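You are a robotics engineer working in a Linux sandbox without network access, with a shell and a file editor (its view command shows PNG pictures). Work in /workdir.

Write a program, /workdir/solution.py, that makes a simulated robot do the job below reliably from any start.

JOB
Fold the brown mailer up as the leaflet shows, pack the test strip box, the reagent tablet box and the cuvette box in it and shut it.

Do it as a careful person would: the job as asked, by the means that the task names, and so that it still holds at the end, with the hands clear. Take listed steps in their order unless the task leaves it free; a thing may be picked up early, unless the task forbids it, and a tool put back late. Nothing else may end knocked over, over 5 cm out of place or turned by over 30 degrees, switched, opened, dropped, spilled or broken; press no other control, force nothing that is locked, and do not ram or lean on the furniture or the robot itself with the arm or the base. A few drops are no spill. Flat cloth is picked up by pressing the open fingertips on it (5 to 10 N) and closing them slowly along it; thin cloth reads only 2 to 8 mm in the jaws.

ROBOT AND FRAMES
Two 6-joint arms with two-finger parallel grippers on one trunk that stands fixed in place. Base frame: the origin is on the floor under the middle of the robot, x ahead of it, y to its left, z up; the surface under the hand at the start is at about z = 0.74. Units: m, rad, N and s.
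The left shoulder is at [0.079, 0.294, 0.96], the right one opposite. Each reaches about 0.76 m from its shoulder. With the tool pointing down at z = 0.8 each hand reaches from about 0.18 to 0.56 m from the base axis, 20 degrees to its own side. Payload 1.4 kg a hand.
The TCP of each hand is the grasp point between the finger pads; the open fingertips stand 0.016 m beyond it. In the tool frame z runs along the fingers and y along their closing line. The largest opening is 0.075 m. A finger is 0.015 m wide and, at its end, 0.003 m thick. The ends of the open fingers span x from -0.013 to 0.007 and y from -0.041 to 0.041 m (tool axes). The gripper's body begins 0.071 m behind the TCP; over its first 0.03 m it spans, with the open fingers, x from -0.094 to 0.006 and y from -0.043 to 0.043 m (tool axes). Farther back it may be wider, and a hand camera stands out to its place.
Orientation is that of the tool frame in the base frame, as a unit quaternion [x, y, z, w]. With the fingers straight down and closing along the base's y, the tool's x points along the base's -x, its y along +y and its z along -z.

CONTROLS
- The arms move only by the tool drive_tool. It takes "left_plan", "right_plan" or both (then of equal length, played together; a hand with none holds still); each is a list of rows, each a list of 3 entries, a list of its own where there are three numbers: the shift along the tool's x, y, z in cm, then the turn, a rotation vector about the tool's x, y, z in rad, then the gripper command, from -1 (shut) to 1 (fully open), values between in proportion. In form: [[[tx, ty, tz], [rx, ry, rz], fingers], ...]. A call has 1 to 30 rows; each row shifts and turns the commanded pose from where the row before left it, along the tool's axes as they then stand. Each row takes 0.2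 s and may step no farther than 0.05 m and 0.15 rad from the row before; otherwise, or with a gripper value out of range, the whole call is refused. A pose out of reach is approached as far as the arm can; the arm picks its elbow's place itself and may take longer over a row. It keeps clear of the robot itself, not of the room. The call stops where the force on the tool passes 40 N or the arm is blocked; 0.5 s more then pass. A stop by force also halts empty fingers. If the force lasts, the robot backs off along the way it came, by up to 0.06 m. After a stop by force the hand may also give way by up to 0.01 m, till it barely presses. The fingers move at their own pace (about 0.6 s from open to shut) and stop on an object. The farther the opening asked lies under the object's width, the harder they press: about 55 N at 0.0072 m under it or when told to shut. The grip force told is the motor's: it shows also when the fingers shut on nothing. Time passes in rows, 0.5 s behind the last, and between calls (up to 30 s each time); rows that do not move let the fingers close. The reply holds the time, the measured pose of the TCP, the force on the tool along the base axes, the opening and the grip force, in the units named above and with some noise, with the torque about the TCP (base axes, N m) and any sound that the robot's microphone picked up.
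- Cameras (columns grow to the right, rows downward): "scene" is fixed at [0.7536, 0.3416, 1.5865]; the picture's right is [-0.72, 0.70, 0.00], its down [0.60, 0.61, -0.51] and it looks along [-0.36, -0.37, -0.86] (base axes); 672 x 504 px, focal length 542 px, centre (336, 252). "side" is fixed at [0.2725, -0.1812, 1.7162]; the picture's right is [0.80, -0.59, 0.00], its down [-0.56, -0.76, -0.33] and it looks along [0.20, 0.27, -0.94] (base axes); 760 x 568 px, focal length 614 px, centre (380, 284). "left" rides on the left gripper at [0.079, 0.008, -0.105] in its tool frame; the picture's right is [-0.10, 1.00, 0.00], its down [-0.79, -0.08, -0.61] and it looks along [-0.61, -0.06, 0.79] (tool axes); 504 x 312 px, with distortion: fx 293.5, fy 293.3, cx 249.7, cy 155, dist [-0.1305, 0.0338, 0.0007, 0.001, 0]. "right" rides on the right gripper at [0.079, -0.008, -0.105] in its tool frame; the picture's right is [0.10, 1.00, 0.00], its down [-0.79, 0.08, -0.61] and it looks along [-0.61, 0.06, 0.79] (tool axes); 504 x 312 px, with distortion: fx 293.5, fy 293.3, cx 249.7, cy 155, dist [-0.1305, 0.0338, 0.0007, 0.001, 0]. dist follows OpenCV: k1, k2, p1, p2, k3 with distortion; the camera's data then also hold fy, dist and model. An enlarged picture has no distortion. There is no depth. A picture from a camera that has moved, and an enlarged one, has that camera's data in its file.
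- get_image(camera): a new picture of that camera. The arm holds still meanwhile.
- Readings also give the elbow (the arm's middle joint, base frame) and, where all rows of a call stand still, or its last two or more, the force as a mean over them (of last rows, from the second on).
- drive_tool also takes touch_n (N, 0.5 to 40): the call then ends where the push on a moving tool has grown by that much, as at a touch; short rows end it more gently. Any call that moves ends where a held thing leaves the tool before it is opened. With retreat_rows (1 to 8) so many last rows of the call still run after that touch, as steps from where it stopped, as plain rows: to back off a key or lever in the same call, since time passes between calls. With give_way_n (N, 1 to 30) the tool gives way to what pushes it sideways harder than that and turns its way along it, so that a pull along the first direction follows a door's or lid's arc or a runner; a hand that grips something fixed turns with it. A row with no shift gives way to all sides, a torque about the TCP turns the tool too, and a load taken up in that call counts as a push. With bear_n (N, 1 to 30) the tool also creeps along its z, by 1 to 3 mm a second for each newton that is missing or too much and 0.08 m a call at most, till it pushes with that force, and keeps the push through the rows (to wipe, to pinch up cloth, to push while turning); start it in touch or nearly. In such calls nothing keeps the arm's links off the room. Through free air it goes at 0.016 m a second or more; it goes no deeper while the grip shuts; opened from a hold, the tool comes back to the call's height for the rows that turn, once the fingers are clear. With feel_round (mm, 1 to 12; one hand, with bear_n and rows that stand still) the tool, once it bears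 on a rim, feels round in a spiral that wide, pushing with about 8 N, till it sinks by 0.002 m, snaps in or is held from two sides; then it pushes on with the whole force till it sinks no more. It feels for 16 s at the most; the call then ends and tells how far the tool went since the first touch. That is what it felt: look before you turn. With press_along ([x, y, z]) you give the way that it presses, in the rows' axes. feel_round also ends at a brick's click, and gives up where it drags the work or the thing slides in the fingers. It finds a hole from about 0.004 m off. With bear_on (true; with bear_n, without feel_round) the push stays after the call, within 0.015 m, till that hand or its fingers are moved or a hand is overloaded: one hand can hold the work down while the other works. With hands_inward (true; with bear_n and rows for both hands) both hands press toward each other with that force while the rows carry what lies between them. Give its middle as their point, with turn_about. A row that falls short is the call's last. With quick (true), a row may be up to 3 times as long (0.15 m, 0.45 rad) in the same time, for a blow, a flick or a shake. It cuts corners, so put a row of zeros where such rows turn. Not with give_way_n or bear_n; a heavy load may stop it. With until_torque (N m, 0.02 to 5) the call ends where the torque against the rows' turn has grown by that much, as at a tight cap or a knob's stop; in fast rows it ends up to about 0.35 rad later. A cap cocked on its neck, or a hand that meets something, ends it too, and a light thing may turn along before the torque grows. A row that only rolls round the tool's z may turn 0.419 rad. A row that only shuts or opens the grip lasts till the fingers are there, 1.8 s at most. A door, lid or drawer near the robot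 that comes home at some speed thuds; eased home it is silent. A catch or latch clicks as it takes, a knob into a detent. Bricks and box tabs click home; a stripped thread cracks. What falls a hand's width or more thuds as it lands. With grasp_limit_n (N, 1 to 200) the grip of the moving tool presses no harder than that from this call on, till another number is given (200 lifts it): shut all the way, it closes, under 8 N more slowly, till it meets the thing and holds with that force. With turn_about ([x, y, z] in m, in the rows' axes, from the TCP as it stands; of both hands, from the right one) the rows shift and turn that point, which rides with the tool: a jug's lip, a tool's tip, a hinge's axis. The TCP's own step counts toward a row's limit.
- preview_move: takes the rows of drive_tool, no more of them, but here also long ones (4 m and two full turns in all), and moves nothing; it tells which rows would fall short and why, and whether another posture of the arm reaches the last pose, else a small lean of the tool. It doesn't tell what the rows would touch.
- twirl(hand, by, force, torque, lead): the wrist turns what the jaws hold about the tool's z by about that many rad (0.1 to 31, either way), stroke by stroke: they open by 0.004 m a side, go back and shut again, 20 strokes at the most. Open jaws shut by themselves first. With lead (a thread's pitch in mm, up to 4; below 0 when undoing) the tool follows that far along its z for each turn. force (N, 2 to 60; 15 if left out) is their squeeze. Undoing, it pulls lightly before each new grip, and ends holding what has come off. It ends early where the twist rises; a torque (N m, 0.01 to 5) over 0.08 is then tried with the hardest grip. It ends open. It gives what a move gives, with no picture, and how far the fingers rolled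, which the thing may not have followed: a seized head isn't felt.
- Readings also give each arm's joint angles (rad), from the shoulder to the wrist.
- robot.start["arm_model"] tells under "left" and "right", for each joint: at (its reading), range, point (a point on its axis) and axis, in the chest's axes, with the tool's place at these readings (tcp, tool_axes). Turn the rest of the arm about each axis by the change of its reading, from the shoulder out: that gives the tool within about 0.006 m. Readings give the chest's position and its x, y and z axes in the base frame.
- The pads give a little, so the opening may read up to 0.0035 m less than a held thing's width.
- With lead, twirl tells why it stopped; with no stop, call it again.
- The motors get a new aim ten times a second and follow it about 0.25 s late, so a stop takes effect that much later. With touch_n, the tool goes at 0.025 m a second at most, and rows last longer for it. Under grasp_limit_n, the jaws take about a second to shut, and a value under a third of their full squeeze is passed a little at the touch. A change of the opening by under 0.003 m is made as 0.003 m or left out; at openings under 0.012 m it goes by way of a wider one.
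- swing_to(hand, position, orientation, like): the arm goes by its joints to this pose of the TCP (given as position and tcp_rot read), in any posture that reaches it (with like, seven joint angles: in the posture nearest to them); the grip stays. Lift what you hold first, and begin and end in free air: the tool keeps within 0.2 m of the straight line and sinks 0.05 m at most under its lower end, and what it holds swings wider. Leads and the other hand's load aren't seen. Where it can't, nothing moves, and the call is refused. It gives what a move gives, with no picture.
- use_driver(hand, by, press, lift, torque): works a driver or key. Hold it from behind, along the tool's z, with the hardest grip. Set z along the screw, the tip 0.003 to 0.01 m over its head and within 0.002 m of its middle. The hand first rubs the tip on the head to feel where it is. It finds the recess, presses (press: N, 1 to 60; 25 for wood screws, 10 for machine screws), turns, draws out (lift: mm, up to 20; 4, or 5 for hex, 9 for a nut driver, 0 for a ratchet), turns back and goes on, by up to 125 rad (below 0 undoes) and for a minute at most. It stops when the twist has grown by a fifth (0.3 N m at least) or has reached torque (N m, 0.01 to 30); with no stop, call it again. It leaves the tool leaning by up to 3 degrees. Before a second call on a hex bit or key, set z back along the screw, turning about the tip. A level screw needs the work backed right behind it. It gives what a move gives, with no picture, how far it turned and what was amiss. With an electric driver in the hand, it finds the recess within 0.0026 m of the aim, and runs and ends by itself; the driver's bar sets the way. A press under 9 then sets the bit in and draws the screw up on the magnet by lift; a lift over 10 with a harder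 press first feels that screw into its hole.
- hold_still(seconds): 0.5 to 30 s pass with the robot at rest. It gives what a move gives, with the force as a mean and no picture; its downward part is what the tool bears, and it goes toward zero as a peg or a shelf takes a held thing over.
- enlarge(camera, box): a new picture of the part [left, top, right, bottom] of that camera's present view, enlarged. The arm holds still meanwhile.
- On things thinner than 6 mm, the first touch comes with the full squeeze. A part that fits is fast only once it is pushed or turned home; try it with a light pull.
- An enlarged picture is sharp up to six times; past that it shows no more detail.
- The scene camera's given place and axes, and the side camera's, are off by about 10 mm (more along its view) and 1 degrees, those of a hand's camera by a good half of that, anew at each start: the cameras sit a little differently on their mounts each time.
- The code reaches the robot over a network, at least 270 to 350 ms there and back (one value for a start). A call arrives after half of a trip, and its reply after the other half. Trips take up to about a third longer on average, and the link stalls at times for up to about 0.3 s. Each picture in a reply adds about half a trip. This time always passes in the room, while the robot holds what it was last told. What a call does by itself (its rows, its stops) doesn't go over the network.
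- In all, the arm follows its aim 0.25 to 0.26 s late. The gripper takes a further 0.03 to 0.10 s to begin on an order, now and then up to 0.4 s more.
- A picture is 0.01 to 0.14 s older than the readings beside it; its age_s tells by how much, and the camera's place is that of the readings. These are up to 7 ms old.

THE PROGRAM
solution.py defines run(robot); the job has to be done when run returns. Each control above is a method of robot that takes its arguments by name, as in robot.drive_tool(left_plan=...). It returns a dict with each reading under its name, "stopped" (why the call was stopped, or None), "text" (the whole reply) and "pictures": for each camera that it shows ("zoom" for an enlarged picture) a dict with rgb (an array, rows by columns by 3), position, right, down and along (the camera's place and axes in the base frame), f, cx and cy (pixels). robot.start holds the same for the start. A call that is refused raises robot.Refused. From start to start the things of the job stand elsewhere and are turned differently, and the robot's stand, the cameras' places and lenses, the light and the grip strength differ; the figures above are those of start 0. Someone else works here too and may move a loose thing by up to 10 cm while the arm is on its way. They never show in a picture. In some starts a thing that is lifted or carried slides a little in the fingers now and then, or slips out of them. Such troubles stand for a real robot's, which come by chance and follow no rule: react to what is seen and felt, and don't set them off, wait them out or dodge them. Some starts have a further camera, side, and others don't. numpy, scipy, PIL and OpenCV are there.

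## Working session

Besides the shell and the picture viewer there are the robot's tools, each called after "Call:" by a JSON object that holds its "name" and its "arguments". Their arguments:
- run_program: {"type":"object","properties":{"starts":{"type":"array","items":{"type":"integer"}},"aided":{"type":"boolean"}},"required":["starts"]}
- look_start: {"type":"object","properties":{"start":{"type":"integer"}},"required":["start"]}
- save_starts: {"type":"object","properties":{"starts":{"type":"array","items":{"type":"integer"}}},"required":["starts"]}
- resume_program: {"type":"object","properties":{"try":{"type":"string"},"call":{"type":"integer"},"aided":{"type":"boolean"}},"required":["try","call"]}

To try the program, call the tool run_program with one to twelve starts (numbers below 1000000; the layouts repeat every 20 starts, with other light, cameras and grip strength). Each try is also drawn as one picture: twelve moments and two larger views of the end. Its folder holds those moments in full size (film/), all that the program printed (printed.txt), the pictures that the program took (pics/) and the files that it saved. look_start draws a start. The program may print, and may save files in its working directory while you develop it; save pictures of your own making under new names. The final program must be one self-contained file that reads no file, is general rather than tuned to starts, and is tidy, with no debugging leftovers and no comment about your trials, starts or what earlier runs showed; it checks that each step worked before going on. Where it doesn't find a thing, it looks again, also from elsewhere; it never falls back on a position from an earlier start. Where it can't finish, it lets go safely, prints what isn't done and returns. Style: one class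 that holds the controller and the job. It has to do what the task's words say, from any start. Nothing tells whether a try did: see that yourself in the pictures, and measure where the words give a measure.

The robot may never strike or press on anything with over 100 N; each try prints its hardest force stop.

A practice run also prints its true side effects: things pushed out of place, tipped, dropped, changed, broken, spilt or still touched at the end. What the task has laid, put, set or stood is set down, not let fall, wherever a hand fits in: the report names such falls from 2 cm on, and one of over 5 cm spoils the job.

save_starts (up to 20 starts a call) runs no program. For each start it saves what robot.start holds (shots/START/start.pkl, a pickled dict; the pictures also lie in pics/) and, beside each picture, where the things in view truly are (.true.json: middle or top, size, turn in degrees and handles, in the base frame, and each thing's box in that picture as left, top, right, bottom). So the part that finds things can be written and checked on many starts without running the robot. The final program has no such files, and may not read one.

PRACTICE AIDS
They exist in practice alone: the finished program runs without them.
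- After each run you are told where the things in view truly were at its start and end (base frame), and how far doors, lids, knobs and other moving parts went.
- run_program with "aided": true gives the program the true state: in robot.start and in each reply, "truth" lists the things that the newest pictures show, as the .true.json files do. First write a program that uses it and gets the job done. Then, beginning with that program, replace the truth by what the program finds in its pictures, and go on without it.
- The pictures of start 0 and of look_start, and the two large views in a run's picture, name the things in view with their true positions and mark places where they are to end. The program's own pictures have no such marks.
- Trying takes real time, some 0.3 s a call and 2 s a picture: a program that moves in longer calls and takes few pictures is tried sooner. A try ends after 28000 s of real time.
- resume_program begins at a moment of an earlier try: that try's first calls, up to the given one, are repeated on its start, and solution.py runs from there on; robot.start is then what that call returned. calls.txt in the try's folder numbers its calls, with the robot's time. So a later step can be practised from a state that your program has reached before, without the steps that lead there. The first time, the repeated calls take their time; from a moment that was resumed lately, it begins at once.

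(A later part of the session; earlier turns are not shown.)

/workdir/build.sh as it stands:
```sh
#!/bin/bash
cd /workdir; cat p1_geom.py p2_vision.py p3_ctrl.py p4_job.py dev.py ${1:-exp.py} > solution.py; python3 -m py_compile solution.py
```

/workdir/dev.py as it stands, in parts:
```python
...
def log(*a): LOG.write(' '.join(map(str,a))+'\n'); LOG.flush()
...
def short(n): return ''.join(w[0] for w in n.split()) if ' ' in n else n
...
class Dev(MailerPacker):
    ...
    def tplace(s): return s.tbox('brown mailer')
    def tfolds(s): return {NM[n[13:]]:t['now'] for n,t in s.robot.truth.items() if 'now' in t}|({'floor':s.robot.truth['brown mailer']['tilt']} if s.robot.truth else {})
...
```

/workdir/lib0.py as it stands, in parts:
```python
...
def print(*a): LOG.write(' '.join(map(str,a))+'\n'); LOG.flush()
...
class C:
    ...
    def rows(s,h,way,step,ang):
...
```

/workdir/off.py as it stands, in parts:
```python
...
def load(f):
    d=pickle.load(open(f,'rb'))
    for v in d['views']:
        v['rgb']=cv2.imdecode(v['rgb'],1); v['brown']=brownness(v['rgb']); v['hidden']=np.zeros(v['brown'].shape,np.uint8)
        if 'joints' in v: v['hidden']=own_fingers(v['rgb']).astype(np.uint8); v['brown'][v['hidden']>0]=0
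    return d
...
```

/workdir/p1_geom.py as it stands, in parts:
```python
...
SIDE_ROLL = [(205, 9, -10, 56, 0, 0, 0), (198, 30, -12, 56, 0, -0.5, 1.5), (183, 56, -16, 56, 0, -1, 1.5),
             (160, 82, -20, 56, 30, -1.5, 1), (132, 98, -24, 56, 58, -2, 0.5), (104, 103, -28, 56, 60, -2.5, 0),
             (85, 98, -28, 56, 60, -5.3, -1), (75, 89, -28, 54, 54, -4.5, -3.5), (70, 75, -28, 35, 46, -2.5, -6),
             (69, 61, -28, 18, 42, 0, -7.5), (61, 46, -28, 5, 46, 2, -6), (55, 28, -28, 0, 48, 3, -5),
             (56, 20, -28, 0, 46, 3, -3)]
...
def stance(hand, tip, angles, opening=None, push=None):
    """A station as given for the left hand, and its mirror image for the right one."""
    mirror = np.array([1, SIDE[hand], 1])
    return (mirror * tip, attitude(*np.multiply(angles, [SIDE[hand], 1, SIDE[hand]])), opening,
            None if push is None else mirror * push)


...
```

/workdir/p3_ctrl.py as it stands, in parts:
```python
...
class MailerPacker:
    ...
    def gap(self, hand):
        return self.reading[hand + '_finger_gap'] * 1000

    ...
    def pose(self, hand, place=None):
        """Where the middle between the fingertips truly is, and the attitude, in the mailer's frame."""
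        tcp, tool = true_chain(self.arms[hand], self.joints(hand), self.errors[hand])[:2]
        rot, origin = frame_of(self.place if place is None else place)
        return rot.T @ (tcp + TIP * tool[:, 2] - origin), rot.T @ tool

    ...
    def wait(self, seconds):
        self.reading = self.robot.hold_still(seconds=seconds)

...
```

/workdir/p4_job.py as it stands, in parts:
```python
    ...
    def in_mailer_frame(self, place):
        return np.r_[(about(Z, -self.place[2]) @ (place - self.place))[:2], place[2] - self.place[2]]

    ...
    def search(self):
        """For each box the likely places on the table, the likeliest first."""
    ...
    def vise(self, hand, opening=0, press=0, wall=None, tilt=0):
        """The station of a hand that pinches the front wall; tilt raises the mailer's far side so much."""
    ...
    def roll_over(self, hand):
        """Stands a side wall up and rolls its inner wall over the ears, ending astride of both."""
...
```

```bash
cd /workdir; cat > /tmp/s.py <<'E'
import glob,re,sys
for f in sorted(glob.glob('runs/08[0-35]_start*/log.txt')):
    st={}; rows=[]; on=False
    for l in open(f):
        if l.startswith('== 11'): on=True
        if l.startswith('== 12'): break
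        if l.startswith('  #') and '>' in l:
            st.update({k:int(v) for k,v in re.findall(r'(\w+)=(-?\d+)',l.split('>')[-1])})
            if on and 'roll_over' in l and re.search(r'g(4[0-9]|5[0-9]|6[0-2])\.',l): rows.append('%3d/%3d/%3d b%d e%d'%tuple(st.get(k,0) for k in('lo','lt','li','back','lbe')))
    if rows: print(f[5:-8].ljust(13),'lid',st.get('lid'),'lw',st.get('lw'),' | '.join(rows[1:5]))
E
python3 /tmp/s.py
```

```text
083_start100  lid 4 lw 8  90/ 33/ 13 b86 e90 |  85/ 91/ 13 b86 e90 |  89/ 98/ 49 b86 e90 |  89/ 98/ 53 b86 e90
083_start101  lid 5 lw 9  90/ 28/ 13 b85 e90 |  84/ 89/ 13 b85 e90 |  89/ 96/ 50 b85 e90 |  89/ 96/ 54 b85 e90
083_start102  lid 3 lw 9  90/ 28/ 13 b86 e90 |  86/ 88/ 15 b86 e94 |  89/ 95/ 52 b86 e90 |  89/ 95/ 55 b86 e90
083_start103  lid 6 lw 8  90/ 30/ 13 b86 e90 |  85/ 90/ 13 b86 e93 |  89/ 98/ 50 b86 e90 |  89/ 98/ 53 b86 e90
083_start104  lid 4 lw 8  90/ 30/ 13 b86 e90 |  85/ 89/ 14 b86 e90 |  89/ 98/ 50 b86 e90 |  89/ 98/ 54 b86 e90
083_start105  lid 3 lw 7  90/ 30/ 13 b86 e90 |  84/ 90/ 13 b86 e94 |  89/ 98/ 50 b86 e89 |  89/ 98/ 54 b86 e89
083_start108  lid 3 lw 9  90/ 30/ 13 b86 e90 |  86/ 89/ 15 b86 e94 |  89/ 98/ 50 b86 e90 |  89/ 98/ 53 b86 e90
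083_start111  lid 2 lw 9  90/ 32/ 13 b85 e90 |  86/ 90/ 13 b85 e92 |  89/ 96/ 52 b85 e90 |  89/ 96/ 55 b85 e90
083_start115  lid 2 lw 6  90/ 30/ 13 b86 e90 |  85/ 91/ 13 b86 e90 |  89/ 98/ 51 b86 e90 |  89/ 98/ 54 b86 e90
083_start119  lid 4 lw 6  90/ 32/ 13 b87 e90 |  84/ 92/ 13 b87 e90 |  89/ 98/ 48 b87 e90 |  89/ 98/ 52 b87 e90
083_start70   lid 4 lw 8  90/ 29/ 13 b86 e90 |  85/ 90/ 13 b86 e95 |  89/ 98/ 52 b86 e89 |  89/ 98/ 56 b86 e89
083_start76   lid 4 lw 10  90/ 30/ 13 b86 e90 |  86/ 88/ 15 b86 e96 |  89/ 97/ 50 b86 e90 |  89/ 97/ 54 b86 e90
085_start120  lid 5 lw 8  90/ 32/ 13 b85 e90 |  85/ 90/ 13 b85 e92 |  89/ 98/ 50 b85 e90 |  89/ 98/ 54 b85 e90
085_start122  lid 5 lw 8  90/ 27/ 13 b87 e90 |  85/ 90/ 13 b87 e94 |  89/ 98/ 51 b87 e89 |  89/ 98/ 54 b87 e89
085_start124  lid 3 lw 8  90/ 30/ 13 b86 e90 |  84/ 91/ 13 b86 e94 |  89/ 98/ 48 b87 e89 |  89/ 98/ 53 b87 e89
085_start128  lid 2 lw 7  90/ 30/ 13 b86 e90 |  86/ 88/ 15 b86 e93 |  89/ 96/ 50 b86 e90 |  89/ 96/ 54 b86 e90
085_start132  lid 4 lw 10   0/  0/  0 b84 e86 |   0/  0/  0 b84 e86 |   0/  0/  0 b84 e86 |   0/  0/  0 b84 e86
085_start133  lid 4 lw 9  90/ 29/ 13 b86 e90 |  85/ 90/ 13 b86 e90 |  89/ 97/ 52 b86 e90 |  89/ 97/ 55 b86 e90
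085_start134  lid -1 lw 13  90/ 29/ 14 b86 e92 |  87/ 70/ 34 b86 e92 |  88/ 57/ 90 b76 e89 |  88/ 55/ 95 b76 e89
085_start135  lid 4 lw 8  90/ 30/ 13 b86 e90 |  84/ 89/ 13 b86 e92 |  89/ 97/ 48 b86 e90 |  89/ 97/ 53 b86 e90
085_start136  lid 3 lw 10  90/ 28/ 13 b86 e90 |  86/ 89/ 13 b86 e97 |  89/ 98/ 50 b86 e89 |  89/ 98/ 54 b86 e89
085_start137  lid 3 lw 9  90/ 32/ 13 b86 e90 |  85/ 90/ 13 b86 e93 |  89/ 98/ 49 b86 e90 |  89/ 98/ 54 b86 e90
085_start138  lid 4 lw 7  90/ 32/ 13 b86 e90 |  85/ 91/ 13 b86 e93 |  89/ 98/ 49 b86 e90 |  89/ 98/ 53 b86 e90
085_start139  lid 5 lw 6  90/ 32/ 13 b86 e90 |  86/ 89/ 13 b86 e93 |  89/ 97/ 51 b86 e90 |  89/ 97/ 53 b86 e90
```

```bash
cd /workdir; cat > exp.py <<'E'
BASE_ROLL=list(SIDE_ROLL)
VAR={0:{},
1:{8:(66,75,-28,35,43,-4,-6),9:(64,61,-28,18,39,-2.5,-7.5),10:(60,46,-28,5,42,0,-6)},
2:{7:(77,89,-28,54,48,-4.5,-3.5),8:(76,75,-28,35,34,-3.5,-7),9:(76,61,-28,18,28,-2.5,-10.5),10:(70,48,-28,5,33,0,-8),11:(60,28,-28,0,43,3,-5)},
}
class B(Dev):
    def nudge_back_wall(s,hand): pass
    def drive(s,hand,way,**o):
        if hand=='left' and o.get('step')==10 and isinstance(way,list):
            for w in way:
                super().drive(hand,w,**o)
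                t=s.tfolds(); log('P',*[f'{short(k)}={t[k]:.1f}' for k in('left outer','left top','left inner','back','left back ear','left front ear')],s.pose(hand)[0],s.gap(hand))
        else: super().drive(hand,way,**o)
def run(robot):
    n=max(int(os.path.basename(p)[:3]) for p in glob.glob('/workdir/runs/*_start*'))
    k=int(open('/workdir/cnt').read()); open('/workdir/cnt','w').write(str(k+1))
    log('P variant',k,n)
    for i,r in VAR[k%3].items(): SIDE_ROLL[i]=r
    d=B(robot,('085_start134',315)); d.clicks=0
    d.roll_over('left')
E
echo 0 > cnt; chmod 666 cnt; ./build.sh
```

```text
(no output)
```

Call:
{"name": "resume_program", "arguments": {"try": "085_start134", "call": 315, "aided": true}}

```text
start 134: the program ran to its end; ended at 620 s after 11 calls; force stops 0; side effects: kit box front is still touched; kit box left inner is still touched; picture: runs/092_start134/film.png
truly, at the start (base frame, m): brown mailer middle [0.413, -0.045, 0.741], turned -88.0 degrees; test strip box middle [0.427, 0.297, 0.748], turned -49.0 degrees; brown mailer inside top [0.417, -0.045, 0.743], turned -88.0 degrees; reagent tablet box middle [0.573, 0.173, 0.749], turned 158.0 degrees; cuvette box middle [0.584, -0.242, 0.748], turned 28.0 degrees; brown mailer front wall middle [0.329, -0.048, 0.741], turned to 0.0 degrees (shut 90.0, open 0.0); brown mailer right front ear middle [0.334, -0.166, 0.741], turned to -0.0 degrees (shut 90.0, open 0.0); brown mailer left front ear middle [0.326, 0.071, 0.741], turned to -0.0 degrees (shut 90.0, open 0.0); brown mailer right outer wall middle [0.417, -0.174, 0.741], turned to -0.0 degrees (shut 90.0, open 0.0); brown mailer left wall top middle [0.407, 0.118, 0.741], turned to 0.0 degrees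 (shut 90.0, open 0.0); brown mailer left inner wall middle [0.406, 0.151, 0.741], turned to 0.0 degrees (shut 90.0, open 0.0); brown mailer left outer wall middle [0.409, 0.084, 0.741], turned to -0.0 degrees (shut 90.0, open 0.0); brown mailer right wall top middle [0.419, -0.208, 0.741], turned to 0.0 degrees (shut 90.0, open 0.0); brown mailer right inner wall middle [0.42, -0.241, 0.741], turned to 0.0 degrees (shut 90.0, open 0.0); brown mailer back wall middle [0.498, -0.042, 0.741], turned to -0.0 degrees (shut 90.0, open 0.0); brown mailer right back ear middle [0.5, -0.161, 0.741], turned to 0.0 degrees (shut 90.0, open 0.0)
truly, at the end (base frame, m): brown mailer middle [0.369, 0.005, 0.741], turned -90.0 degrees; test strip box middle [0.374, 0.432, 0.748], turned -90.0 degrees; brown mailer inside top [0.373, 0.005, 0.743], turned -90.0 degrees; reagent tablet box middle [0.48, 0.432, 0.749], turned 90.0 degrees; cuvette box middle [0.373, -0.43, 0.748], turned 89.0 degrees; brown mailer left front ear middle [0.338, 0.1, 0.77], turned to 89.9 degrees (shut 90.0, open 0.0); brown mailer left outer wall middle [0.368, 0.105, 0.772], turned to 88.5 degrees (shut 90.0, open 0.0); brown mailer left inner wall middle [0.368, 0.085, 0.778], turned to 77.7 degrees (shut 90.0, open 0.0); brown mailer left wall top middle [0.368, 0.102, 0.803], turned to 76.7 degrees (shut 90.0, open 0.0); brown mailer right front ear middle [0.339, -0.091, 0.77], turned to 87.6 degrees (shut 90.0, open 0.0); brown mailer left back ear middle [0.403, 0.101, 0.774], turned to 89.2 degrees (shut 90.0, open 0.0); brown mailer front wall middle [0.315, 0.005, 0.772], turned to 90.4 degrees (shut 90.0, open 0.0); brown mailer right back ear middle [0.404, -0.089, 0.774], turned to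 89.6 degrees (shut 90.0, open 0.0); brown mailer right outer wall middle [0.37, -0.124, 0.742], turned to 0.8 degrees (shut 90.0, open 0.0); brown mailer left lid wing middle [0.43, 0.115, 0.855], turned to 9.4 degrees (shut 90.0, open 0.0); brown mailer back wall middle [0.427, 0.006, 0.772], turned to 81.4 degrees (shut 90.0, open 0.0)
truly, parts that move: brown mailer front wall turns from 90 (shut) to 0 (open) degrees: 0 at the start, 0 to 90.4 on the way, 90.4 at the end; brown mailer right front ear turns from 90 (shut) to 0 (open) degrees: -0 at the start, -0 to 87.6 on the way, 87.6 at the end; brown mailer left front ear turns from 90 (shut) to 0 (open) degrees: -0 at the start, -0 to 90 on the way, 89.9 at the end; brown mailer right outer wall turns from 90 (shut) to 0 (open) degrees: -0 at the start, -0 to 3.8 on the way, 0.8 at the end; brown mailer left wall top turns from 90 (shut) to 0 (open) degrees: 0 at the start, 0 to 77.1 on the way, 76.7 at the end; brown mailer left inner wall turns from 90 (shut) to 0 (open) degrees: 0 at the start, 0 to 77.7 on the way, 77.7 at the end; brown mailer left outer wall turns from 90 (shut) to 0 (open) degrees: -0 at the start, -0 to 90.4 on the way, 88.5 at the end; brown mailer right wall top turns from 90 (shut) to 0 (open) degrees: 0 at the start, 0 to 0.8 on the way, 0.8 at the end
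```

```bash
cd /workdir; cat cnt; grep "^P\|^X" runs/092_start134/log.txt | cut -c1-200
```

```text
1P variant 0 92
P lo=90.4 lt=12.5 li=10.5 back=80.3 lbe=90.1 lfe=90.0 [-9.7 98.9 77.8] 61.0
P lo=90.4 lt=27.1 li=13.3 back=80.3 lbe=90.1 lfe=90.0 [-9.2 88.9 71. ] 54.0
P lo=90.4 lt=55.3 li=12.5 back=80.3 lbe=90.0 lfe=89.9 [-9.2 85.6 63.5] 46.1
P lo=89.9 lt=63.1 li=38.4 back=80.3 lbe=89.5 lfe=89.9 [-8.9 87.8 54.4] 42.5
P lo=89.8 lt=65.7 li=69.4 back=80.3 lbe=89.5 lfe=89.9 [-10.   90.2  41.8] 46.300000000000004
P lo=88.3 lt=77.1 li=73.4 back=81.4 lbe=89.1 lfe=89.9 [-11.3  88.9  25.2] 46.300000000000004
P lo=88.5 lt=76.6 li=77.5 back=81.4 lbe=89.1 lfe=89.9 [-10.5  88.8  18.6] 46.300000000000004
```

```bash
cd /workdir; awk '/^== 6/,/^== 11/' runs/085_start134/log.txt | grep "back=\|^==" | sed -E 's/\|.*>/>/' | cut -c1-170; sed -n '/def overfold_back/,/def raise_wall/p' p4_job.py; for s in 132 133 135 136 137 138 139 120 122 124 128; do awk '/^== 11/,/^== 12/' runs/085_start$s/log.txt | grep -m1 "^S" | grep -o "back=[0-9]*"; done | xargs
```

```text
== 6 fold the back wall: call 210 t 370 real 688
  #214 overfold_back:1200 > back=83 lid=4
  #215 overfold_back:1201 > back=136 rbe=-2 lid=7
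  #216 overfold_back:1203 > front=67 back=143 rbe=-13 lw=6 lid=21
  #217 wait > front=62 back=148 rbe=-27 lid=16
  #218 overfold_back:1205 > front=68 back=87 rbe=-11 lw=10 lid=7
S #230 [386.3   0.8   0.6] err [ 0.2  1.  -0.2] front=68 rfe=-10 lfe=-10 back=87 rbe=-11 lbe=-11 lw=10(13) lid=7
== 7 fold the left front ear in: call 230 t 416 real 767
  #233 front_wall_held:1234 > front=87 back=86 V=2
S #249 [389.2   3.    0.1] err [0.1 0.1 0.2] front=85 rfe=-10 lfe=90 back=86 rbe=-11 lbe=-11 lw=10(13) lid=7
== 8 fold the right front ear in: call 249 t 458 real 900
S #268 [389.7   4.3   0.4] err [-0.4  1.5 -0.5] front=86 rfe=88 lfe=90 back=85 rbe=-11 lbe=-11 lw=10(13) lid=7
== 9 fold the left back ear in: call 268 t 499 real 1020
  #270 lid_held:1251 > back=83 lid=5 U=-7
  #271 lid_held:1254 > back=82
S #287 [381.5   2.9   0.5] err [ 0.5  1.  -0.3] front=85 rfe=88 lfe=90 back=81 rbe=-11 lbe=87(90) lw=10(13) lid=6
== 10 fold the right back ear in: call 287 t 541 real 1107
  #289 lid_held:1251 > back=79 lw=3 lid=4 U=-7
  #290 lid_held:1254 > back=82 V=2
  #292 fold_ear:1271 > back=80 rbe=153 lid=6 U=-12
S #306 [371.2   5.8  -0. ] err [0.1 0.9 0.2] front=85 rfe=88 lfe=90 back=80 rbe=90(93) lbe=87(90) lw=9(13) lid=6
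== 11 roll the left wall: call 306 t 583 real 1220
    def overfold_back(self):
        """Draws the back wall and the lid so far over that they spring back to upright."""
        def stick(angle, radius, lean_u, lean_v, over=0, push=0, off=0):
            tool, rot = attitude(-90, lean_u, lean_v), about(-V, angle)
            return ([54, -20, CARD / 2] + rot @ [radius, 0, -CARD / 2] + over * tool[:, 2]
                    + (4 + off) * closing_line(tool, U), tool, 0, push * rot[:, 2])

        down, up = self.holder(0, -150, attitude(0, 0, -30), 20)
        start = self.folds['back']
        self.move(stance('left', (60, 120, 250), (-90, -35, 40), 0), stance('right', (-20, 190, 100), (0, 0, 30), 0))
        self.move(stick(start, 220, -35, 40, -20, off=12), down[0])
        self.move(stick(start, 220, -35, 40, 25, off=12), down)
        self.move([stick(angle, 220, -32, 37, 25, 1) for angle in np.linspace(start + 3, 88, 3)], step=20)
        self.move([stick(100, 220, -15, 25, 25, 1.4), stick(112, 195, 0, 20, 0, 1.5), stick(125, 140, 0, 20, 0, 2.1),
                   stick(135, 85, 0, 20, 0, 3.5)], step=15)
        self.move([stick(angle, 70, 0, 20, 0, 7) for angle in (143, 147, 147)], step=5)
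        self.wait(6)
        self.move([stick(135, 85, 0, 20), stick(125, 140, 0, 20), stick(110, 195, 0, 20), stick(95, 220, -20, 30, 20),
                   stick(80, 220, -30, 35, 15), stick(80, 220, -30, 35, -25)], step=25)
        self.move(stance('left', (40, 170, 260), (-45, -10, 30)), up)

    def raise_wall(self, wall, span, action, least, outcome, tries=3):
back=83 back=82 back=84 back=83 back=83 back=83 back=82 back=83 back=82 back=84 back=83
```

```bash
cd /workdir; cat > exp.py <<'E'
class B(Dev):
    def p(s,tag):
        s.robot.get_image(camera='scene') if 0 else None
        t=s.tfolds(); log('P',tag,*[f'{short(k)}={t[k]:.1f}' for k in('back','lid','front','floor','left back ear','right back ear')],s.pose('left')[0],s.in_mailer_frame(s.tplace()))
    def nudge(s,hand,push,hold,z=40):
        def stick(u, v, z, push=0):
            return stance(hand, (u, v, z), (0, 0, 58), 0, -push * U)
        s.drive(hand, [stick(60, 200, 90), stick(92, 150, 50), stick(92, 80, 38)])
        s.drive(hand, [stick(66, 80, z, 2), stick(60, 80, z, push), stick(60, 80, z, push)], step=10); s.p('push')
        if hold: s.wait(hold); s.p('held')
        s.drive(hand, [stick(80, 80, 40), stick(80, 170, 60)]); s.p('off')
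        for t in (3,5,10): s.wait(t); s.p(f'+{t}')
def run(robot):
    d=B(robot,('085_start134',315)); d.clicks=0; d.p('start')
    d.nudge('left',5,0); d.nudge('left',5,8); d.nudge('left',9,8)
    d.drive('right', [d.vise('right', wall=90), d.vise('right', wall=91, press=15)], step=5)
    d.nudge('left',9,15,50)
E
./build.sh
```

```text
(no output)
```

Call:
{"name": "resume_program", "arguments": {"try": "085_start134", "call": 315, "aided": true}}

```text
start 134: the program ran to its end; ended at 746 s after 28 calls; force stops 0; side effects: kit box front is still touched; picture: runs/093_start134/film.png
truly, at the start (base frame, m): brown mailer middle [0.413, -0.045, 0.741], turned -88.0 degrees; test strip box middle [0.427, 0.297, 0.748], turned -49.0 degrees; brown mailer inside top [0.417, -0.045, 0.743], turned -88.0 degrees; reagent tablet box middle [0.573, 0.173, 0.749], turned 158.0 degrees; cuvette box middle [0.584, -0.242, 0.748], turned 28.0 degrees; brown mailer front wall middle [0.329, -0.048, 0.741], turned to 0.0 degrees (shut 90.0, open 0.0); brown mailer right front ear middle [0.334, -0.166, 0.741], turned to -0.0 degrees (shut 90.0, open 0.0); brown mailer left front ear middle [0.326, 0.071, 0.741], turned to -0.0 degrees (shut 90.0, open 0.0); brown mailer right outer wall middle [0.417, -0.174, 0.741], turned to -0.0 degrees (shut 90.0, open 0.0); brown mailer left wall top middle [0.407, 0.118, 0.741], turned to 0.0 degrees (shut 90.0, open 0.0); brown mailer left inner wall middle [0.406, 0.151, 0.741], turned to 0.0 degrees (shut 90.0, open 0.0); brown mailer left outer wall middle [0.409, 0.084, 0.741], turned to -0.0 degrees (shut 90.0, open 0.0); brown mailer right wall top middle [0.419, -0.208, 0.741], turned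 to 0.0 degrees (shut 90.0, open 0.0); brown mailer right inner wall middle [0.42, -0.241, 0.741], turned to 0.0 degrees (shut 90.0, open 0.0); brown mailer back wall middle [0.498, -0.042, 0.741], turned to -0.0 degrees (shut 90.0, open 0.0); brown mailer right back ear middle [0.5, -0.161, 0.741], turned to 0.0 degrees (shut 90.0, open 0.0)
truly, at the end (base frame, m): brown mailer middle [0.362, 0.009, 0.742], turned -88.0 degrees; test strip box middle [0.374, 0.432, 0.748], turned -90.0 degrees; brown mailer inside top [0.366, 0.009, 0.743], turned -88.0 degrees; reagent tablet box middle [0.48, 0.432, 0.749], turned 90.0 degrees; cuvette box middle [0.373, -0.43, 0.748], turned 89.0 degrees; brown mailer right front ear middle [0.337, -0.088, 0.77], turned to 87.5 degrees (shut 90.0, open 0.0); brown mailer front wall middle [0.309, 0.007, 0.772], turned to 91.4 degrees (shut 90.0, open 0.0); brown mailer right back ear middle [0.398, -0.085, 0.772], turned to 89.5 degrees (shut 90.0, open 0.0); brown mailer left lid wing middle [0.408, 0.12, 0.855], turned to 9.5 degrees (shut 90.0, open 0.0); brown mailer right outer wall middle [0.368, -0.12, 0.742], turned to 0.7 degrees (shut 90.0, open 0.0); brown mailer left back ear middle [0.39, 0.107, 0.772], turned to 86.5 degrees (shut 90.0, open 0.0); brown mailer left inner wall middle [0.354, 0.205, 0.743], turned to -0.0 degrees (shut 90.0, open 0.0); brown mailer left wall top middle [0.356, 0.172, 0.742], turned to 0.4 degrees (shut 90.0, open 0.0); brown mailer right wall top middle [0.369, -0.154, 0.742], turned to 0.6 degrees (shut 90.0, open 0.0); brown mailer left outer wall middle [0.357, 0.138, 0.742], turned to 0.4 degrees (shut 90.0, open 0.0); brown mailer back wall middle [0.418, 0.011, 0.772], turned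 to 87.6 degrees (shut 90.0, open 0.0)
truly, parts that move: brown mailer front wall turns from 90 (shut) to 0 (open) degrees: 0 at the start, 0 to 92.4 on the way, 91.4 at the end; brown mailer right front ear turns from 90 (shut) to 0 (open) degrees: -0 at the start, -0 to 87.6 on the way, 87.5 at the end; brown mailer left front ear turns from 90 (shut) to 0 (open) degrees: -0 at the start, -0 to 89.8 on the way, 89.7 at the end; brown mailer right outer wall turns from 90 (shut) to 0 (open) degrees: -0 at the start, -0 to 0.9 on the way, 0.7 at the end; brown mailer left wall top turns from 90 (shut) to 0 (open) degrees: 0 at the start, 0 to 0.5 on the way, 0.4 at the end; brown mailer left inner wall turns from 90 (shut) to 0 (open) degrees: 0 at the start, 0 to 0 on the way, -0 at the end; brown mailer left outer wall turns from 90 (shut) to 0 (open) degrees: -0 at the start, -0 to 0.5 on the way, 0.4 at the end; brown mailer right wall top turns from 90 (shut) to 0 (open) degrees: 0 at the start, 0 to 0.8 on the way, 0.6 at the end
```

```bash
cd /workdir; grep "^P\|^X" runs/093_start134/log.txt | cut -c1-200
```

```text
P start back=80.4 lid=6.0 front=87.3 floor=0.0 lbe=86.6 rbe=89.7 [-39.9 191.3 110.7] [-0.8  0.  -0.3]
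P push back=92.5 lid=6.0 front=88.1 floor=1.0 lbe=86.6 rbe=89.7 [55.9 79.8 40.2] [-1.8  0.   0.7]
P off back=87.7 lid=6.0 front=87.5 floor=0.0 lbe=86.6 rbe=89.7 [ 80.6 167.8  60.8] [-1.8  0.   0.7]
P +3 back=87.7 lid=6.0 front=87.5 floor=0.0 lbe=86.6 rbe=89.7 [ 81.  168.   60.7] [-1.8  0.   0.7]
P +5 back=87.7 lid=6.0 front=87.5 floor=0.0 lbe=86.6 rbe=89.6 [ 80.9 168.   60.6] [-1.8  0.   0.7]
P +10 back=87.7 lid=6.0 front=87.5 floor=0.0 lbe=86.6 rbe=89.6 [ 80.9 168.   60.4] [-1.8  0.   0.7]
P push back=92.5 lid=5.9 front=88.6 floor=1.0 lbe=86.6 rbe=89.6 [55.1 79.3 40.8] [-1.8  0.   0.7]
P held back=92.5 lid=5.9 front=88.7 floor=1.0 lbe=86.6 rbe=89.6 [54.7 79.2 40.6] [-2.8  0.   0.7]
P off back=87.7 lid=5.9 front=87.7 floor=0.0 lbe=86.6 rbe=89.6 [ 79.2 169.6  60.2] [-2.8  0.   0.7]
P +3 back=87.7 lid=5.9 front=87.7 floor=0.0 lbe=86.6 rbe=89.6 [ 79.6 169.6  60.4] [-2.8  0.   0.7]
P +5 back=87.7 lid=5.9 front=87.7 floor=0.0 lbe=86.6 rbe=89.6 [ 79.7 169.6  60.3] [-2.8  0.   0.7]
P +10 back=87.7 lid=5.9 front=87.7 floor=0.0 lbe=86.6 rbe=89.6 [ 79.7 169.6  60.2] [-2.8  0.   0.7]
P push back=92.5 lid=5.8 front=91.2 floor=3.0 lbe=86.6 rbe=89.6 [48.6 78.9 41.6] [-4.8  2.   1.7]
P held back=92.5 lid=5.8 front=91.4 floor=3.0 lbe=86.5 rbe=89.6 [48.2 78.9 41.5] [-5.8  2.   1.7]
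P off back=87.7 lid=5.8 front=88.0 floor=0.0 lbe=86.5 rbe=89.6 [ 80.1 170.2  61.2] [-4.8  1.   1.7]
P +3 back=87.7 lid=5.8 front=88.0 floor=0.0 lbe=86.5 rbe=89.6 [ 80.3 170.3  61.3] [-4.8  1.   1.7]
P +5 back=87.7 lid=5.8 front=88.0 floor=0.0 lbe=86.5 rbe=89.6 [ 80.4 170.3  61.2] [-4.8  1.   1.7]
P +10 back=87.6 lid=5.8 front=88.0 floor=0.0 lbe=86.5 rbe=89.6 [ 80.4 170.3  61.1] [-4.8  1.   1.7]
P push back=92.5 lid=5.4 front=92.2 floor=1.0 lbe=86.5 rbe=89.6 [48.7 79.7 50.6] [-4.8  2.   2.7]
P held back=92.5 lid=5.4 front=92.4 floor=1.0 lbe=86.5 rbe=89.6 [48.  79.6 50.7] [-5.8  2.   2.7]
P off back=87.6 lid=5.4 front=91.5 floor=0.0 lbe=86.5 rbe=89.6 [ 80.8 170.6  60.8] [-5.8  2.   2.7]
P +3 back=87.6 lid=5.4 front=91.5 floor=0.0 lbe=86.5 rbe=89.6 [ 81.  170.8  60.9] [-5.8  2.   2.7]
P +5 back=87.6 lid=5.4 front=91.5 floor=0.0 lbe=86.5 rbe=89.6 [ 81.  170.8  60.8] [-5.8  2.   1.7]
P +10 back=87.6 lid=5.4 front=91.4 floor=0.0 lbe=86.5 rbe=89.5 [ 81.2 171.9  60.9] [-5.8  2.   1.7]
```

```bash
cd /workdir; cat > /tmp/s.py <<'E'
import glob,re,sys,pickle,numpy as np
sys.path.insert(0,'/workdir')
for f in sorted(glob.glob('runs/08[35]_start*/log.txt')):
    L=open(f).read(); seg=L[L.find('== 11'):L.find('== 12')]
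    calls=[(int(m.group(1)),m.group(2)) for m in re.finditer(r'#(\d+) roll_over:\d+ \|l (\[[^]]*\]) e\[[^]]*\] F\[[^]]*\] g(?:4\d|5\d|6[0-2])\.',seg)][:4]
    S={}
    fh=open(f.replace('log.txt','states.pkl'),'rb')
    try:
        while 1:
            e=pickle.load(fh)
            if e['calls'] in dict(calls): S[e['calls']]=e
    except EOFError: pass
    o=[]
    for c,p in calls[1:3]:
        t=S[c]['truth']; g=lambda n:t['brown mailer '+n]['now']
        o.append('lo%.1f lt%.1f li%.1f b%.1f f%.1f e%.1f %s'%(g('left outer wall'),g('left wall top'),g('left inner wall'),g('back wall'),g('front wall'),g('left back ear'),p))
    print(f[5:-8].ljust(13),' | '.join(o))
E
python3 /tmp/s.py
```

```text
083_start100  lo90.4 lt33.0 li13.0 b85.1 f90.8 e90.1 [-9 88 69] | lo84.7 lt91.2 li13.3 b85.1 f90.8 e90.4 [-9 90 53]
083_start101  lo90.4 lt28.2 li13.1 b84.6 f90.8 e90.1 [-10  88  70] | lo84.4 lt89.0 li13.8 b84.6 f90.8 e90.6 [-10  90  53]
083_start102  lo90.4 lt28.4 li13.1 b85.7 f90.7 e90.1 [-11  88  70] | lo86.3 lt87.7 li15.0 b85.7 f90.7 e93.7 [-10  88  53]
083_start103  lo90.4 lt30.1 li13.2 b84.8 f90.9 e90.1 [-10  88  69] | lo85.2 lt90.0 li13.9 b84.8 f90.9 e93.2 [-10  89  53]
083_start104  lo90.4 lt30.4 li13.1 b84.9 f90.5 e90.1 [-10  87  69] | lo84.7 lt89.4 li14.3 b84.9 f90.5 e91.1 [-10  90  53]
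083_start105  lo90.4 lt30.2 li13.2 b85.6 f90.5 e90.1 [-10  87  70] | lo83.8 lt90.2 li13.1 b85.6 f90.5 e94.3 [-10  90  54]
083_start108  lo90.4 lt30.3 li13.1 b84.6 f90.6 e90.1 [-10  88  70] | lo85.8 lt89.4 li14.6 b84.6 f90.6 e93.8 [-10  88  53]
083_start111  lo90.4 lt31.9 li13.0 b84.5 f90.8 e90.1 [-9 87 69] | lo86.2 lt89.5 li13.9 b84.5 f90.8 e92.3 [-10  89  53]
083_start115  lo90.4 lt29.8 li13.1 b85.4 f90.7 e90.1 [-10  88  70] | lo84.7 lt90.7 li13.3 b85.4 f90.7 e89.5 [-10  91  54]
083_start119  lo90.4 lt32.5 li13.2 b86.3 f90.8 e90.1 [-10  87  70] | lo84.2 lt91.8 li12.7 b86.3 f91.0 e91.1 [-10  91  52]
083_start70   lo90.4 lt29.0 li12.9 b85.6 f90.7 e90.1 [-10  88  69] | lo85.4 lt90.1 li14.0 b85.6 f90.7 e94.8 [-10  89  53]
083_start76   lo90.4 lt29.5 li13.1 b85.2 f90.4 e90.1 [-10  88  69] | lo86.2 lt88.4 li14.9 b85.2 f90.4 e95.6 [-10  88  52]
085_start120  lo90.4 lt32.3 li13.0 b84.7 f90.1 e90.1 [-10  88  69] | lo85.0 lt89.9 li13.6 b84.7 f90.1 e92.4 [-9 90 54]
085_start122  lo90.4 lt27.0 li13.2 b86.3 f90.6 e90.1 [-10  88  70] | lo84.8 lt89.7 li13.7 b86.3 f90.6 e93.7 [-10  89  53]
085_start124  lo90.4 lt30.3 li13.1 b85.3 f90.7 e90.1 [-10  88  70] | lo84.3 lt91.1 li12.8 b85.3 f90.7 e93.5 [-10  89  53]
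085_start128  lo90.4 lt30.2 li13.2 b85.4 f90.4 e90.1 [-10  87  70] | lo85.5 lt88.2 li14.8 b85.4 f90.4 e93.0 [-10  89  53]
085_start132  lo0.9 lt0.5 li0.1 b83.5 f90.2 e85.4 [-13  89  64] | lo0.9 lt0.5 li0.1 b83.5 f90.2 e85.4 [-18  98  45]
085_start133  lo90.4 lt29.1 li13.0 b85.0 f90.6 e90.1 [-10  88  70] | lo85.3 lt89.8 li13.7 b85.0 f90.6 e90.9 [-10  90  53]
085_start134  lo90.4 lt28.9 li13.5 b85.6 f90.6 e91.5 [-10  89  70] | lo86.7 lt70.5 li34.0 b85.6 f90.6 e90.4 [-10  89  54]
085_start135  lo90.4 lt30.0 li13.3 b85.4 f91.1 e90.1 [-11  87  69] | lo84.4 lt89.4 li13.5 b85.4 f91.1 e92.1 [-11  89  53]
085_start136  lo90.4 lt28.2 li13.1 b85.0 f90.3 e90.1 [-10  88  69] | lo85.5 lt89.1 li13.1 b85.0 f90.3 e97.3 [-10  88  53]
085_start137  lo90.4 lt32.3 li13.1 b84.9 f90.7 e90.1 [-10  88  69] | lo85.0 lt89.8 li13.9 b84.9 f90.7 e93.3 [-10  90  53]
085_start138  lo90.4 lt32.4 li13.2 b85.9 f90.2 e90.1 [-9 87 70] | lo84.9 lt90.9 li13.0 b85.9 f90.2 e92.9 [-9 90 53]
085_start139  lo90.4 lt32.1 li13.2 b85.0 f90.5 e90.1 [-11  87  70] | lo85.5 lt88.6 li14.3 b85.0 f90.5 e92.9 [-10  90  52]
```

```bash
cd /workdir; cat > exp.py <<'E'
VAR={0:{},
1:{8:(66,75,-28,35,43,-4,-6),9:(64,61,-28,18,39,-2.5,-7.5),10:(60,46,-28,5,42,0,-6)},
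2:{7:(77,89,-28,54,48,-4.5,-3.5),8:(76,75,-28,35,36,-3,-7),9:(76,61,-28,18,32,-1,-10.5),10:(70,48,-28,5,36,1,-8),11:(58,28,-28,0,45,3,-5)},
}
PLAN=[(0,1),(2,1),(2,0)]
class B(Dev):
    def nudge_back_wall(s,hand):
        if s.nudge: super().nudge_back_wall(hand)
    def p(s):
        t=s.tfolds(); log('P',*[f'{short(k)}={t[k]:.1f}' for k in('left outer','left top','left inner','back','left back ear','left front ear','left wing','lid')],s.pose('left')[0],round(s.gap('left')),s.reading['left_wrist_force'])
    def drive(s,hand,way,**o):
        if hand=='left' and o.get('step') in (10,15) and isinstance(way,list) and way[0][0][0]<-3:
            for w in way:
                super().drive(hand,w,**o)
                if w[0][1]<135: s.p()
        else: super().drive(hand,way,**o)
def run(robot):
    k=int(open('/workdir/cnt').read()); open('/workdir/cnt','w').write(str(k+1))
    log('P variant',PLAN[k])
    for i,r in VAR[PLAN[k][0]].items(): SIDE_ROLL[i]=r
    d=B(robot,('085_start134',315)); d.clicks=0; d.nudge=PLAN[k][1]
    d.roll_over('left')
E
echo 0 > cnt; ./build.sh
```

```text
(no output)
```

Call:
{"name": "resume_program", "arguments": {"try": "085_start134", "call": 315, "aided": true}}

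```text
start 134: the program ran to its end; ended at 630 s after 18 calls; force stops 0; side effects: kit box front is still touched; kit box left inner is still touched; picture: runs/094_start134/film.png
truly, at the start (base frame, m): brown mailer middle [0.413, -0.045, 0.741], turned -88.0 degrees; test strip box middle [0.427, 0.297, 0.748], turned -49.0 degrees; brown mailer inside top [0.417, -0.045, 0.743], turned -88.0 degrees; reagent tablet box middle [0.573, 0.173, 0.749], turned 158.0 degrees; cuvette box middle [0.584, -0.242, 0.748], turned 28.0 degrees; brown mailer front wall middle [0.329, -0.048, 0.741], turned to 0.0 degrees (shut 90.0, open 0.0); brown mailer right front ear middle [0.334, -0.166, 0.741], turned to -0.0 degrees (shut 90.0, open 0.0); brown mailer left front ear middle [0.326, 0.071, 0.741], turned to -0.0 degrees (shut 90.0, open 0.0); brown mailer right outer wall middle [0.417, -0.174, 0.741], turned to -0.0 degrees (shut 90.0, open 0.0); brown mailer left wall top middle [0.407, 0.118, 0.741], turned to 0.0 degrees (shut 90.0, open 0.0); brown mailer left inner wall middle [0.406, 0.151, 0.741], turned to 0.0 degrees (shut 90.0, open 0.0); brown mailer left outer wall middle [0.409, 0.084, 0.741], turned to -0.0 degrees (shut 90.0, open 0.0); brown mailer right wall top middle [0.419, -0.208, 0.741], turned to 0.0 degrees (shut 90.0, open 0.0); brown mailer right inner wall middle [0.42, -0.241, 0.741], turned to 0.0 degrees (shut 90.0, open 0.0); brown mailer back wall middle [0.498, -0.042, 0.741], turned to -0.0 degrees (shut 90.0, open 0.0); brown mailer right back ear middle [0.5, -0.161, 0.741], turned to 0.0 degrees (shut 90.0, open 0.0)
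truly, at the end (base frame, m): brown mailer middle [0.368, 0.006, 0.741], turned -90.0 degrees; test strip box middle [0.374, 0.432, 0.748], turned -90.0 degrees; brown mailer inside top [0.372, 0.006, 0.743], turned -90.0 degrees; reagent tablet box middle [0.48, 0.432, 0.749], turned 90.0 degrees; cuvette box middle [0.373, -0.43, 0.748], turned 89.0 degrees; brown mailer left front ear middle [0.338, 0.101, 0.77], turned to 89.4 degrees (shut 90.0, open 0.0); brown mailer left outer wall middle [0.367, 0.105, 0.772], turned to 88.7 degrees (shut 90.0, open 0.0); brown mailer left inner wall middle [0.367, 0.084, 0.776], turned to 59.3 degrees (shut 90.0, open 0.0); brown mailer left wall top middle [0.367, 0.102, 0.802], turned to 92.4 degrees (shut 90.0, open 0.0); brown mailer right front ear middle [0.339, -0.09, 0.77], turned to 87.6 degrees (shut 90.0, open 0.0); brown mailer left back ear middle [0.401, 0.101, 0.773], turned to 89.7 degrees (shut 90.0, open 0.0); brown mailer front wall middle [0.314, 0.005, 0.772], turned to 91.0 degrees (shut 90.0, open 0.0); brown mailer right back ear middle [0.402, -0.089, 0.773], turned to 89.6 degrees (shut 90.0, open 0.0); brown mailer right outer wall middle [0.369, -0.123, 0.742], turned to 0.8 degrees (shut 90.0, open 0.0); brown mailer left lid wing middle [0.423, 0.115, 0.855], turned to 12.4 degrees (shut 90.0, open 0.0); brown mailer back wall middle [0.425, 0.006, 0.772], turned to 84.3 degrees (shut 90.0, open 0.0)
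truly, parts that move: brown mailer front wall turns from 90 (shut) to 0 (open) degrees: 0 at the start, 0 to 91.1 on the way, 91 at the end; brown mailer right front ear turns from 90 (shut) to 0 (open) degrees: -0 at the start, -0 to 87.6 on the way, 87.6 at the end; brown mailer left front ear turns from 90 (shut) to 0 (open) degrees: -0 at the start, -0 to 90 on the way, 89.4 at the end; brown mailer right outer wall turns from 90 (shut) to 0 (open) degrees: -0 at the start, -0 to 3.3 on the way, 0.8 at the end; brown mailer left wall top turns from 90 (shut) to 0 (open) degrees: 0 at the start, 0 to 92.4 on the way, 92.4 at the end; brown mailer left inner wall turns from 90 (shut) to 0 (open) degrees: 0 at the start, 0 to 59.3 on the way, 59.3 at the end; brown mailer left outer wall turns from 90 (shut) to 0 (open) degrees: -0 at the start, -0 to 90.4 on the way, 88.7 at the end; brown mailer right wall top turns from 90 (shut) to 0 (open) degrees: 0 at the start, 0 to 0.8 on the way, 0.7 at the end
```

Call:
{"name": "resume_program", "arguments": {"try": "085_start134", "call": 315, "aided": true}}

```text
start 134: the program ran to its end; ended at 630 s after 18 calls; force stops 0; side effects: kit box front is still touched; kit box left inner is still touched; picture: runs/095_start134/film.png
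truly, at the start (base frame, m): brown mailer middle [0.413, -0.045, 0.741], turned -88.0 degrees; test strip box middle [0.427, 0.297, 0.748], turned -49.0 degrees; brown mailer inside top [0.417, -0.045, 0.743], turned -88.0 degrees; reagent tablet box middle [0.573, 0.173, 0.749], turned 158.0 degrees; cuvette box middle [0.584, -0.242, 0.748], turned 28.0 degrees; brown mailer front wall middle [0.329, -0.048, 0.741], turned to 0.0 degrees (shut 90.0, open 0.0); brown mailer right front ear middle [0.334, -0.166, 0.741], turned to -0.0 degrees (shut 90.0, open 0.0); brown mailer left front ear middle [0.326, 0.071, 0.741], turned to -0.0 degrees (shut 90.0, open 0.0); brown mailer right outer wall middle [0.417, -0.174, 0.741], turned to -0.0 degrees (shut 90.0, open 0.0); brown mailer left wall top middle [0.407, 0.118, 0.741], turned to 0.0 degrees (shut 90.0, open 0.0); brown mailer left inner wall middle [0.406, 0.151, 0.741], turned to 0.0 degrees (shut 90.0, open 0.0); brown mailer left outer wall middle [0.409, 0.084, 0.741], turned to -0.0 degrees (shut 90.0, open 0.0); brown mailer right wall top middle [0.419, -0.208, 0.741], turned to 0.0 degrees (shut 90.0, open 0.0); brown mailer right inner wall middle [0.42, -0.241, 0.741], turned to 0.0 degrees (shut 90.0, open 0.0); brown mailer back wall middle [0.498, -0.042, 0.741], turned to -0.0 degrees (shut 90.0, open 0.0); brown mailer right back ear middle [0.5, -0.161, 0.741], turned to 0.0 degrees (shut 90.0, open 0.0)
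truly, at the end (base frame, m): brown mailer middle [0.368, 0.006, 0.741], turned -90.0 degrees; test strip box middle [0.374, 0.432, 0.748], turned -90.0 degrees; brown mailer inside top [0.372, 0.006, 0.743], turned -90.0 degrees; reagent tablet box middle [0.48, 0.432, 0.749], turned 90.0 degrees; cuvette box middle [0.373, -0.43, 0.748], turned 89.0 degrees; brown mailer left front ear middle [0.338, 0.1, 0.77], turned to 89.9 degrees (shut 90.0, open 0.0); brown mailer left inner wall middle [0.368, 0.085, 0.78], turned to 93.9 degrees (shut 90.0, open 0.0); brown mailer left outer wall middle [0.367, 0.105, 0.772], turned to 88.7 degrees (shut 90.0, open 0.0); brown mailer left wall top middle [0.367, 0.102, 0.804], turned to 58.8 degrees (shut 90.0, open 0.0); brown mailer right front ear middle [0.339, -0.091, 0.77], turned to 87.6 degrees (shut 90.0, open 0.0); brown mailer left back ear middle [0.405, 0.101, 0.775], turned to 89.1 degrees (shut 90.0, open 0.0); brown mailer front wall middle [0.315, 0.005, 0.772], turned to 91.1 degrees (shut 90.0, open 0.0); brown mailer right outer wall middle [0.369, -0.123, 0.742], turned to 0.8 degrees (shut 90.0, open 0.0); brown mailer right back ear middle [0.406, -0.089, 0.775], turned to 89.6 degrees (shut 90.0, open 0.0); brown mailer back wall middle [0.429, 0.006, 0.771], turned to 77.4 degrees (shut 90.0, open 0.0); brown mailer left lid wing middle [0.438, 0.115, 0.854], turned to 10.2 degrees (shut 90.0, open 0.0)
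truly, parts that move: brown mailer front wall turns from 90 (shut) to 0 (open) degrees: 0 at the start, 0 to 91.2 on the way, 91.1 at the end; brown mailer right front ear turns from 90 (shut) to 0 (open) degrees: -0 at the start, -0 to 87.6 on the way, 87.6 at the end; brown mailer left front ear turns from 90 (shut) to 0 (open) degrees: -0 at the start, -0 to 90.1 on the way, 89.9 at the end; brown mailer right outer wall turns from 90 (shut) to 0 (open) degrees: -0 at the start, -0 to 3.3 on the way, 0.8 at the end; brown mailer left wall top turns from 90 (shut) to 0 (open) degrees: 0 at the start, 0 to 71.6 on the way, 58.8 at the end; brown mailer left inner wall turns from 90 (shut) to 0 (open) degrees: 0 at the start, 0 to 93.9 on the way, 93.9 at the end; brown mailer left outer wall turns from 90 (shut) to 0 (open) degrees: -0 at the start, -0 to 90.4 on the way, 88.7 at the end; brown mailer right wall top turns from 90 (shut) to 0 (open) degrees: 0 at the start, 0 to 0.8 on the way, 0.7 at the end
```

Call:
{"name": "resume_program", "arguments": {"try": "085_start134", "call": 315, "aided": true}}

```text
start 134: the program ran to its end; ended at 623 s after 15 calls; force stops 0; side effects: kit box front is still touched; kit box left inner is still touched; picture: runs/096_start134/film.png
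truly, at the start (base frame, m): brown mailer middle [0.413, -0.045, 0.741], turned -88.0 degrees; test strip box middle [0.427, 0.297, 0.748], turned -49.0 degrees; brown mailer inside top [0.417, -0.045, 0.743], turned -88.0 degrees; reagent tablet box middle [0.573, 0.173, 0.749], turned 158.0 degrees; cuvette box middle [0.584, -0.242, 0.748], turned 28.0 degrees; brown mailer front wall middle [0.329, -0.048, 0.741], turned to 0.0 degrees (shut 90.0, open 0.0); brown mailer right front ear middle [0.334, -0.166, 0.741], turned to -0.0 degrees (shut 90.0, open 0.0); brown mailer left front ear middle [0.326, 0.071, 0.741], turned to -0.0 degrees (shut 90.0, open 0.0); brown mailer right outer wall middle [0.417, -0.174, 0.741], turned to -0.0 degrees (shut 90.0, open 0.0); brown mailer left wall top middle [0.407, 0.118, 0.741], turned to 0.0 degrees (shut 90.0, open 0.0); brown mailer left inner wall middle [0.406, 0.151, 0.741], turned to 0.0 degrees (shut 90.0, open 0.0); brown mailer left outer wall middle [0.409, 0.084, 0.741], turned to -0.0 degrees (shut 90.0, open 0.0); brown mailer right wall top middle [0.419, -0.208, 0.741], turned to 0.0 degrees (shut 90.0, open 0.0); brown mailer right inner wall middle [0.42, -0.241, 0.741], turned to 0.0 degrees (shut 90.0, open 0.0); brown mailer back wall middle [0.498, -0.042, 0.741], turned to -0.0 degrees (shut 90.0, open 0.0); brown mailer right back ear middle [0.5, -0.161, 0.741], turned to 0.0 degrees (shut 90.0, open 0.0)
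truly, at the end (base frame, m): brown mailer middle [0.368, 0.005, 0.741], turned -90.0 degrees; test strip box middle [0.374, 0.432, 0.748], turned -90.0 degrees; brown mailer inside top [0.372, 0.005, 0.743], turned -90.0 degrees; reagent tablet box middle [0.48, 0.432, 0.749], turned 90.0 degrees; cuvette box middle [0.373, -0.43, 0.748], turned 89.0 degrees; brown mailer left front ear middle [0.338, 0.1, 0.77], turned to 89.9 degrees (shut 90.0, open 0.0); brown mailer left outer wall middle [0.367, 0.104, 0.772], turned to 88.5 degrees (shut 90.0, open 0.0); brown mailer left inner wall middle [0.367, 0.086, 0.777], turned to 80.6 degrees (shut 90.0, open 0.0); brown mailer left wall top middle [0.367, 0.102, 0.803], turned to 75.1 degrees (shut 90.0, open 0.0); brown mailer right front ear middle [0.339, -0.091, 0.77], turned to 87.6 degrees (shut 90.0, open 0.0); brown mailer left back ear middle [0.402, 0.101, 0.774], turned to 89.2 degrees (shut 90.0, open 0.0); brown mailer front wall middle [0.314, 0.005, 0.772], turned to 90.6 degrees (shut 90.0, open 0.0); brown mailer right back ear middle [0.403, -0.09, 0.774], turned to 89.6 degrees (shut 90.0, open 0.0); brown mailer right outer wall middle [0.369, -0.124, 0.742], turned to 0.8 degrees (shut 90.0, open 0.0); brown mailer left lid wing middle [0.429, 0.115, 0.855], turned to 9.4 degrees (shut 90.0, open 0.0); brown mailer back wall middle [0.427, 0.006, 0.772], turned to 81.3 degrees (shut 90.0, open 0.0)
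truly, parts that move: brown mailer front wall turns from 90 (shut) to 0 (open) degrees: 0 at the start, 0 to 90.7 on the way, 90.6 at the end; brown mailer right front ear turns from 90 (shut) to 0 (open) degrees: -0 at the start, -0 to 87.6 on the way, 87.6 at the end; brown mailer left front ear turns from 90 (shut) to 0 (open) degrees: -0 at the start, -0 to 90.1 on the way, 89.9 at the end; brown mailer right outer wall turns from 90 (shut) to 0 (open) degrees: -0 at the start, -0 to 3.3 on the way, 0.8 at the end; brown mailer left wall top turns from 90 (shut) to 0 (open) degrees: 0 at the start, 0 to 75.7 on the way, 75.1 at the end; brown mailer left inner wall turns from 90 (shut) to 0 (open) degrees: 0 at the start, 0 to 80.6 on the way, 80.6 at the end; brown mailer left outer wall turns from 90 (shut) to 0 (open) degrees: -0 at the start, -0 to 90.4 on the way, 88.5 at the end; brown mailer right wall top turns from 90 (shut) to 0 (open) degrees: 0 at the start, 0 to 0.8 on the way, 0.8 at the end
```

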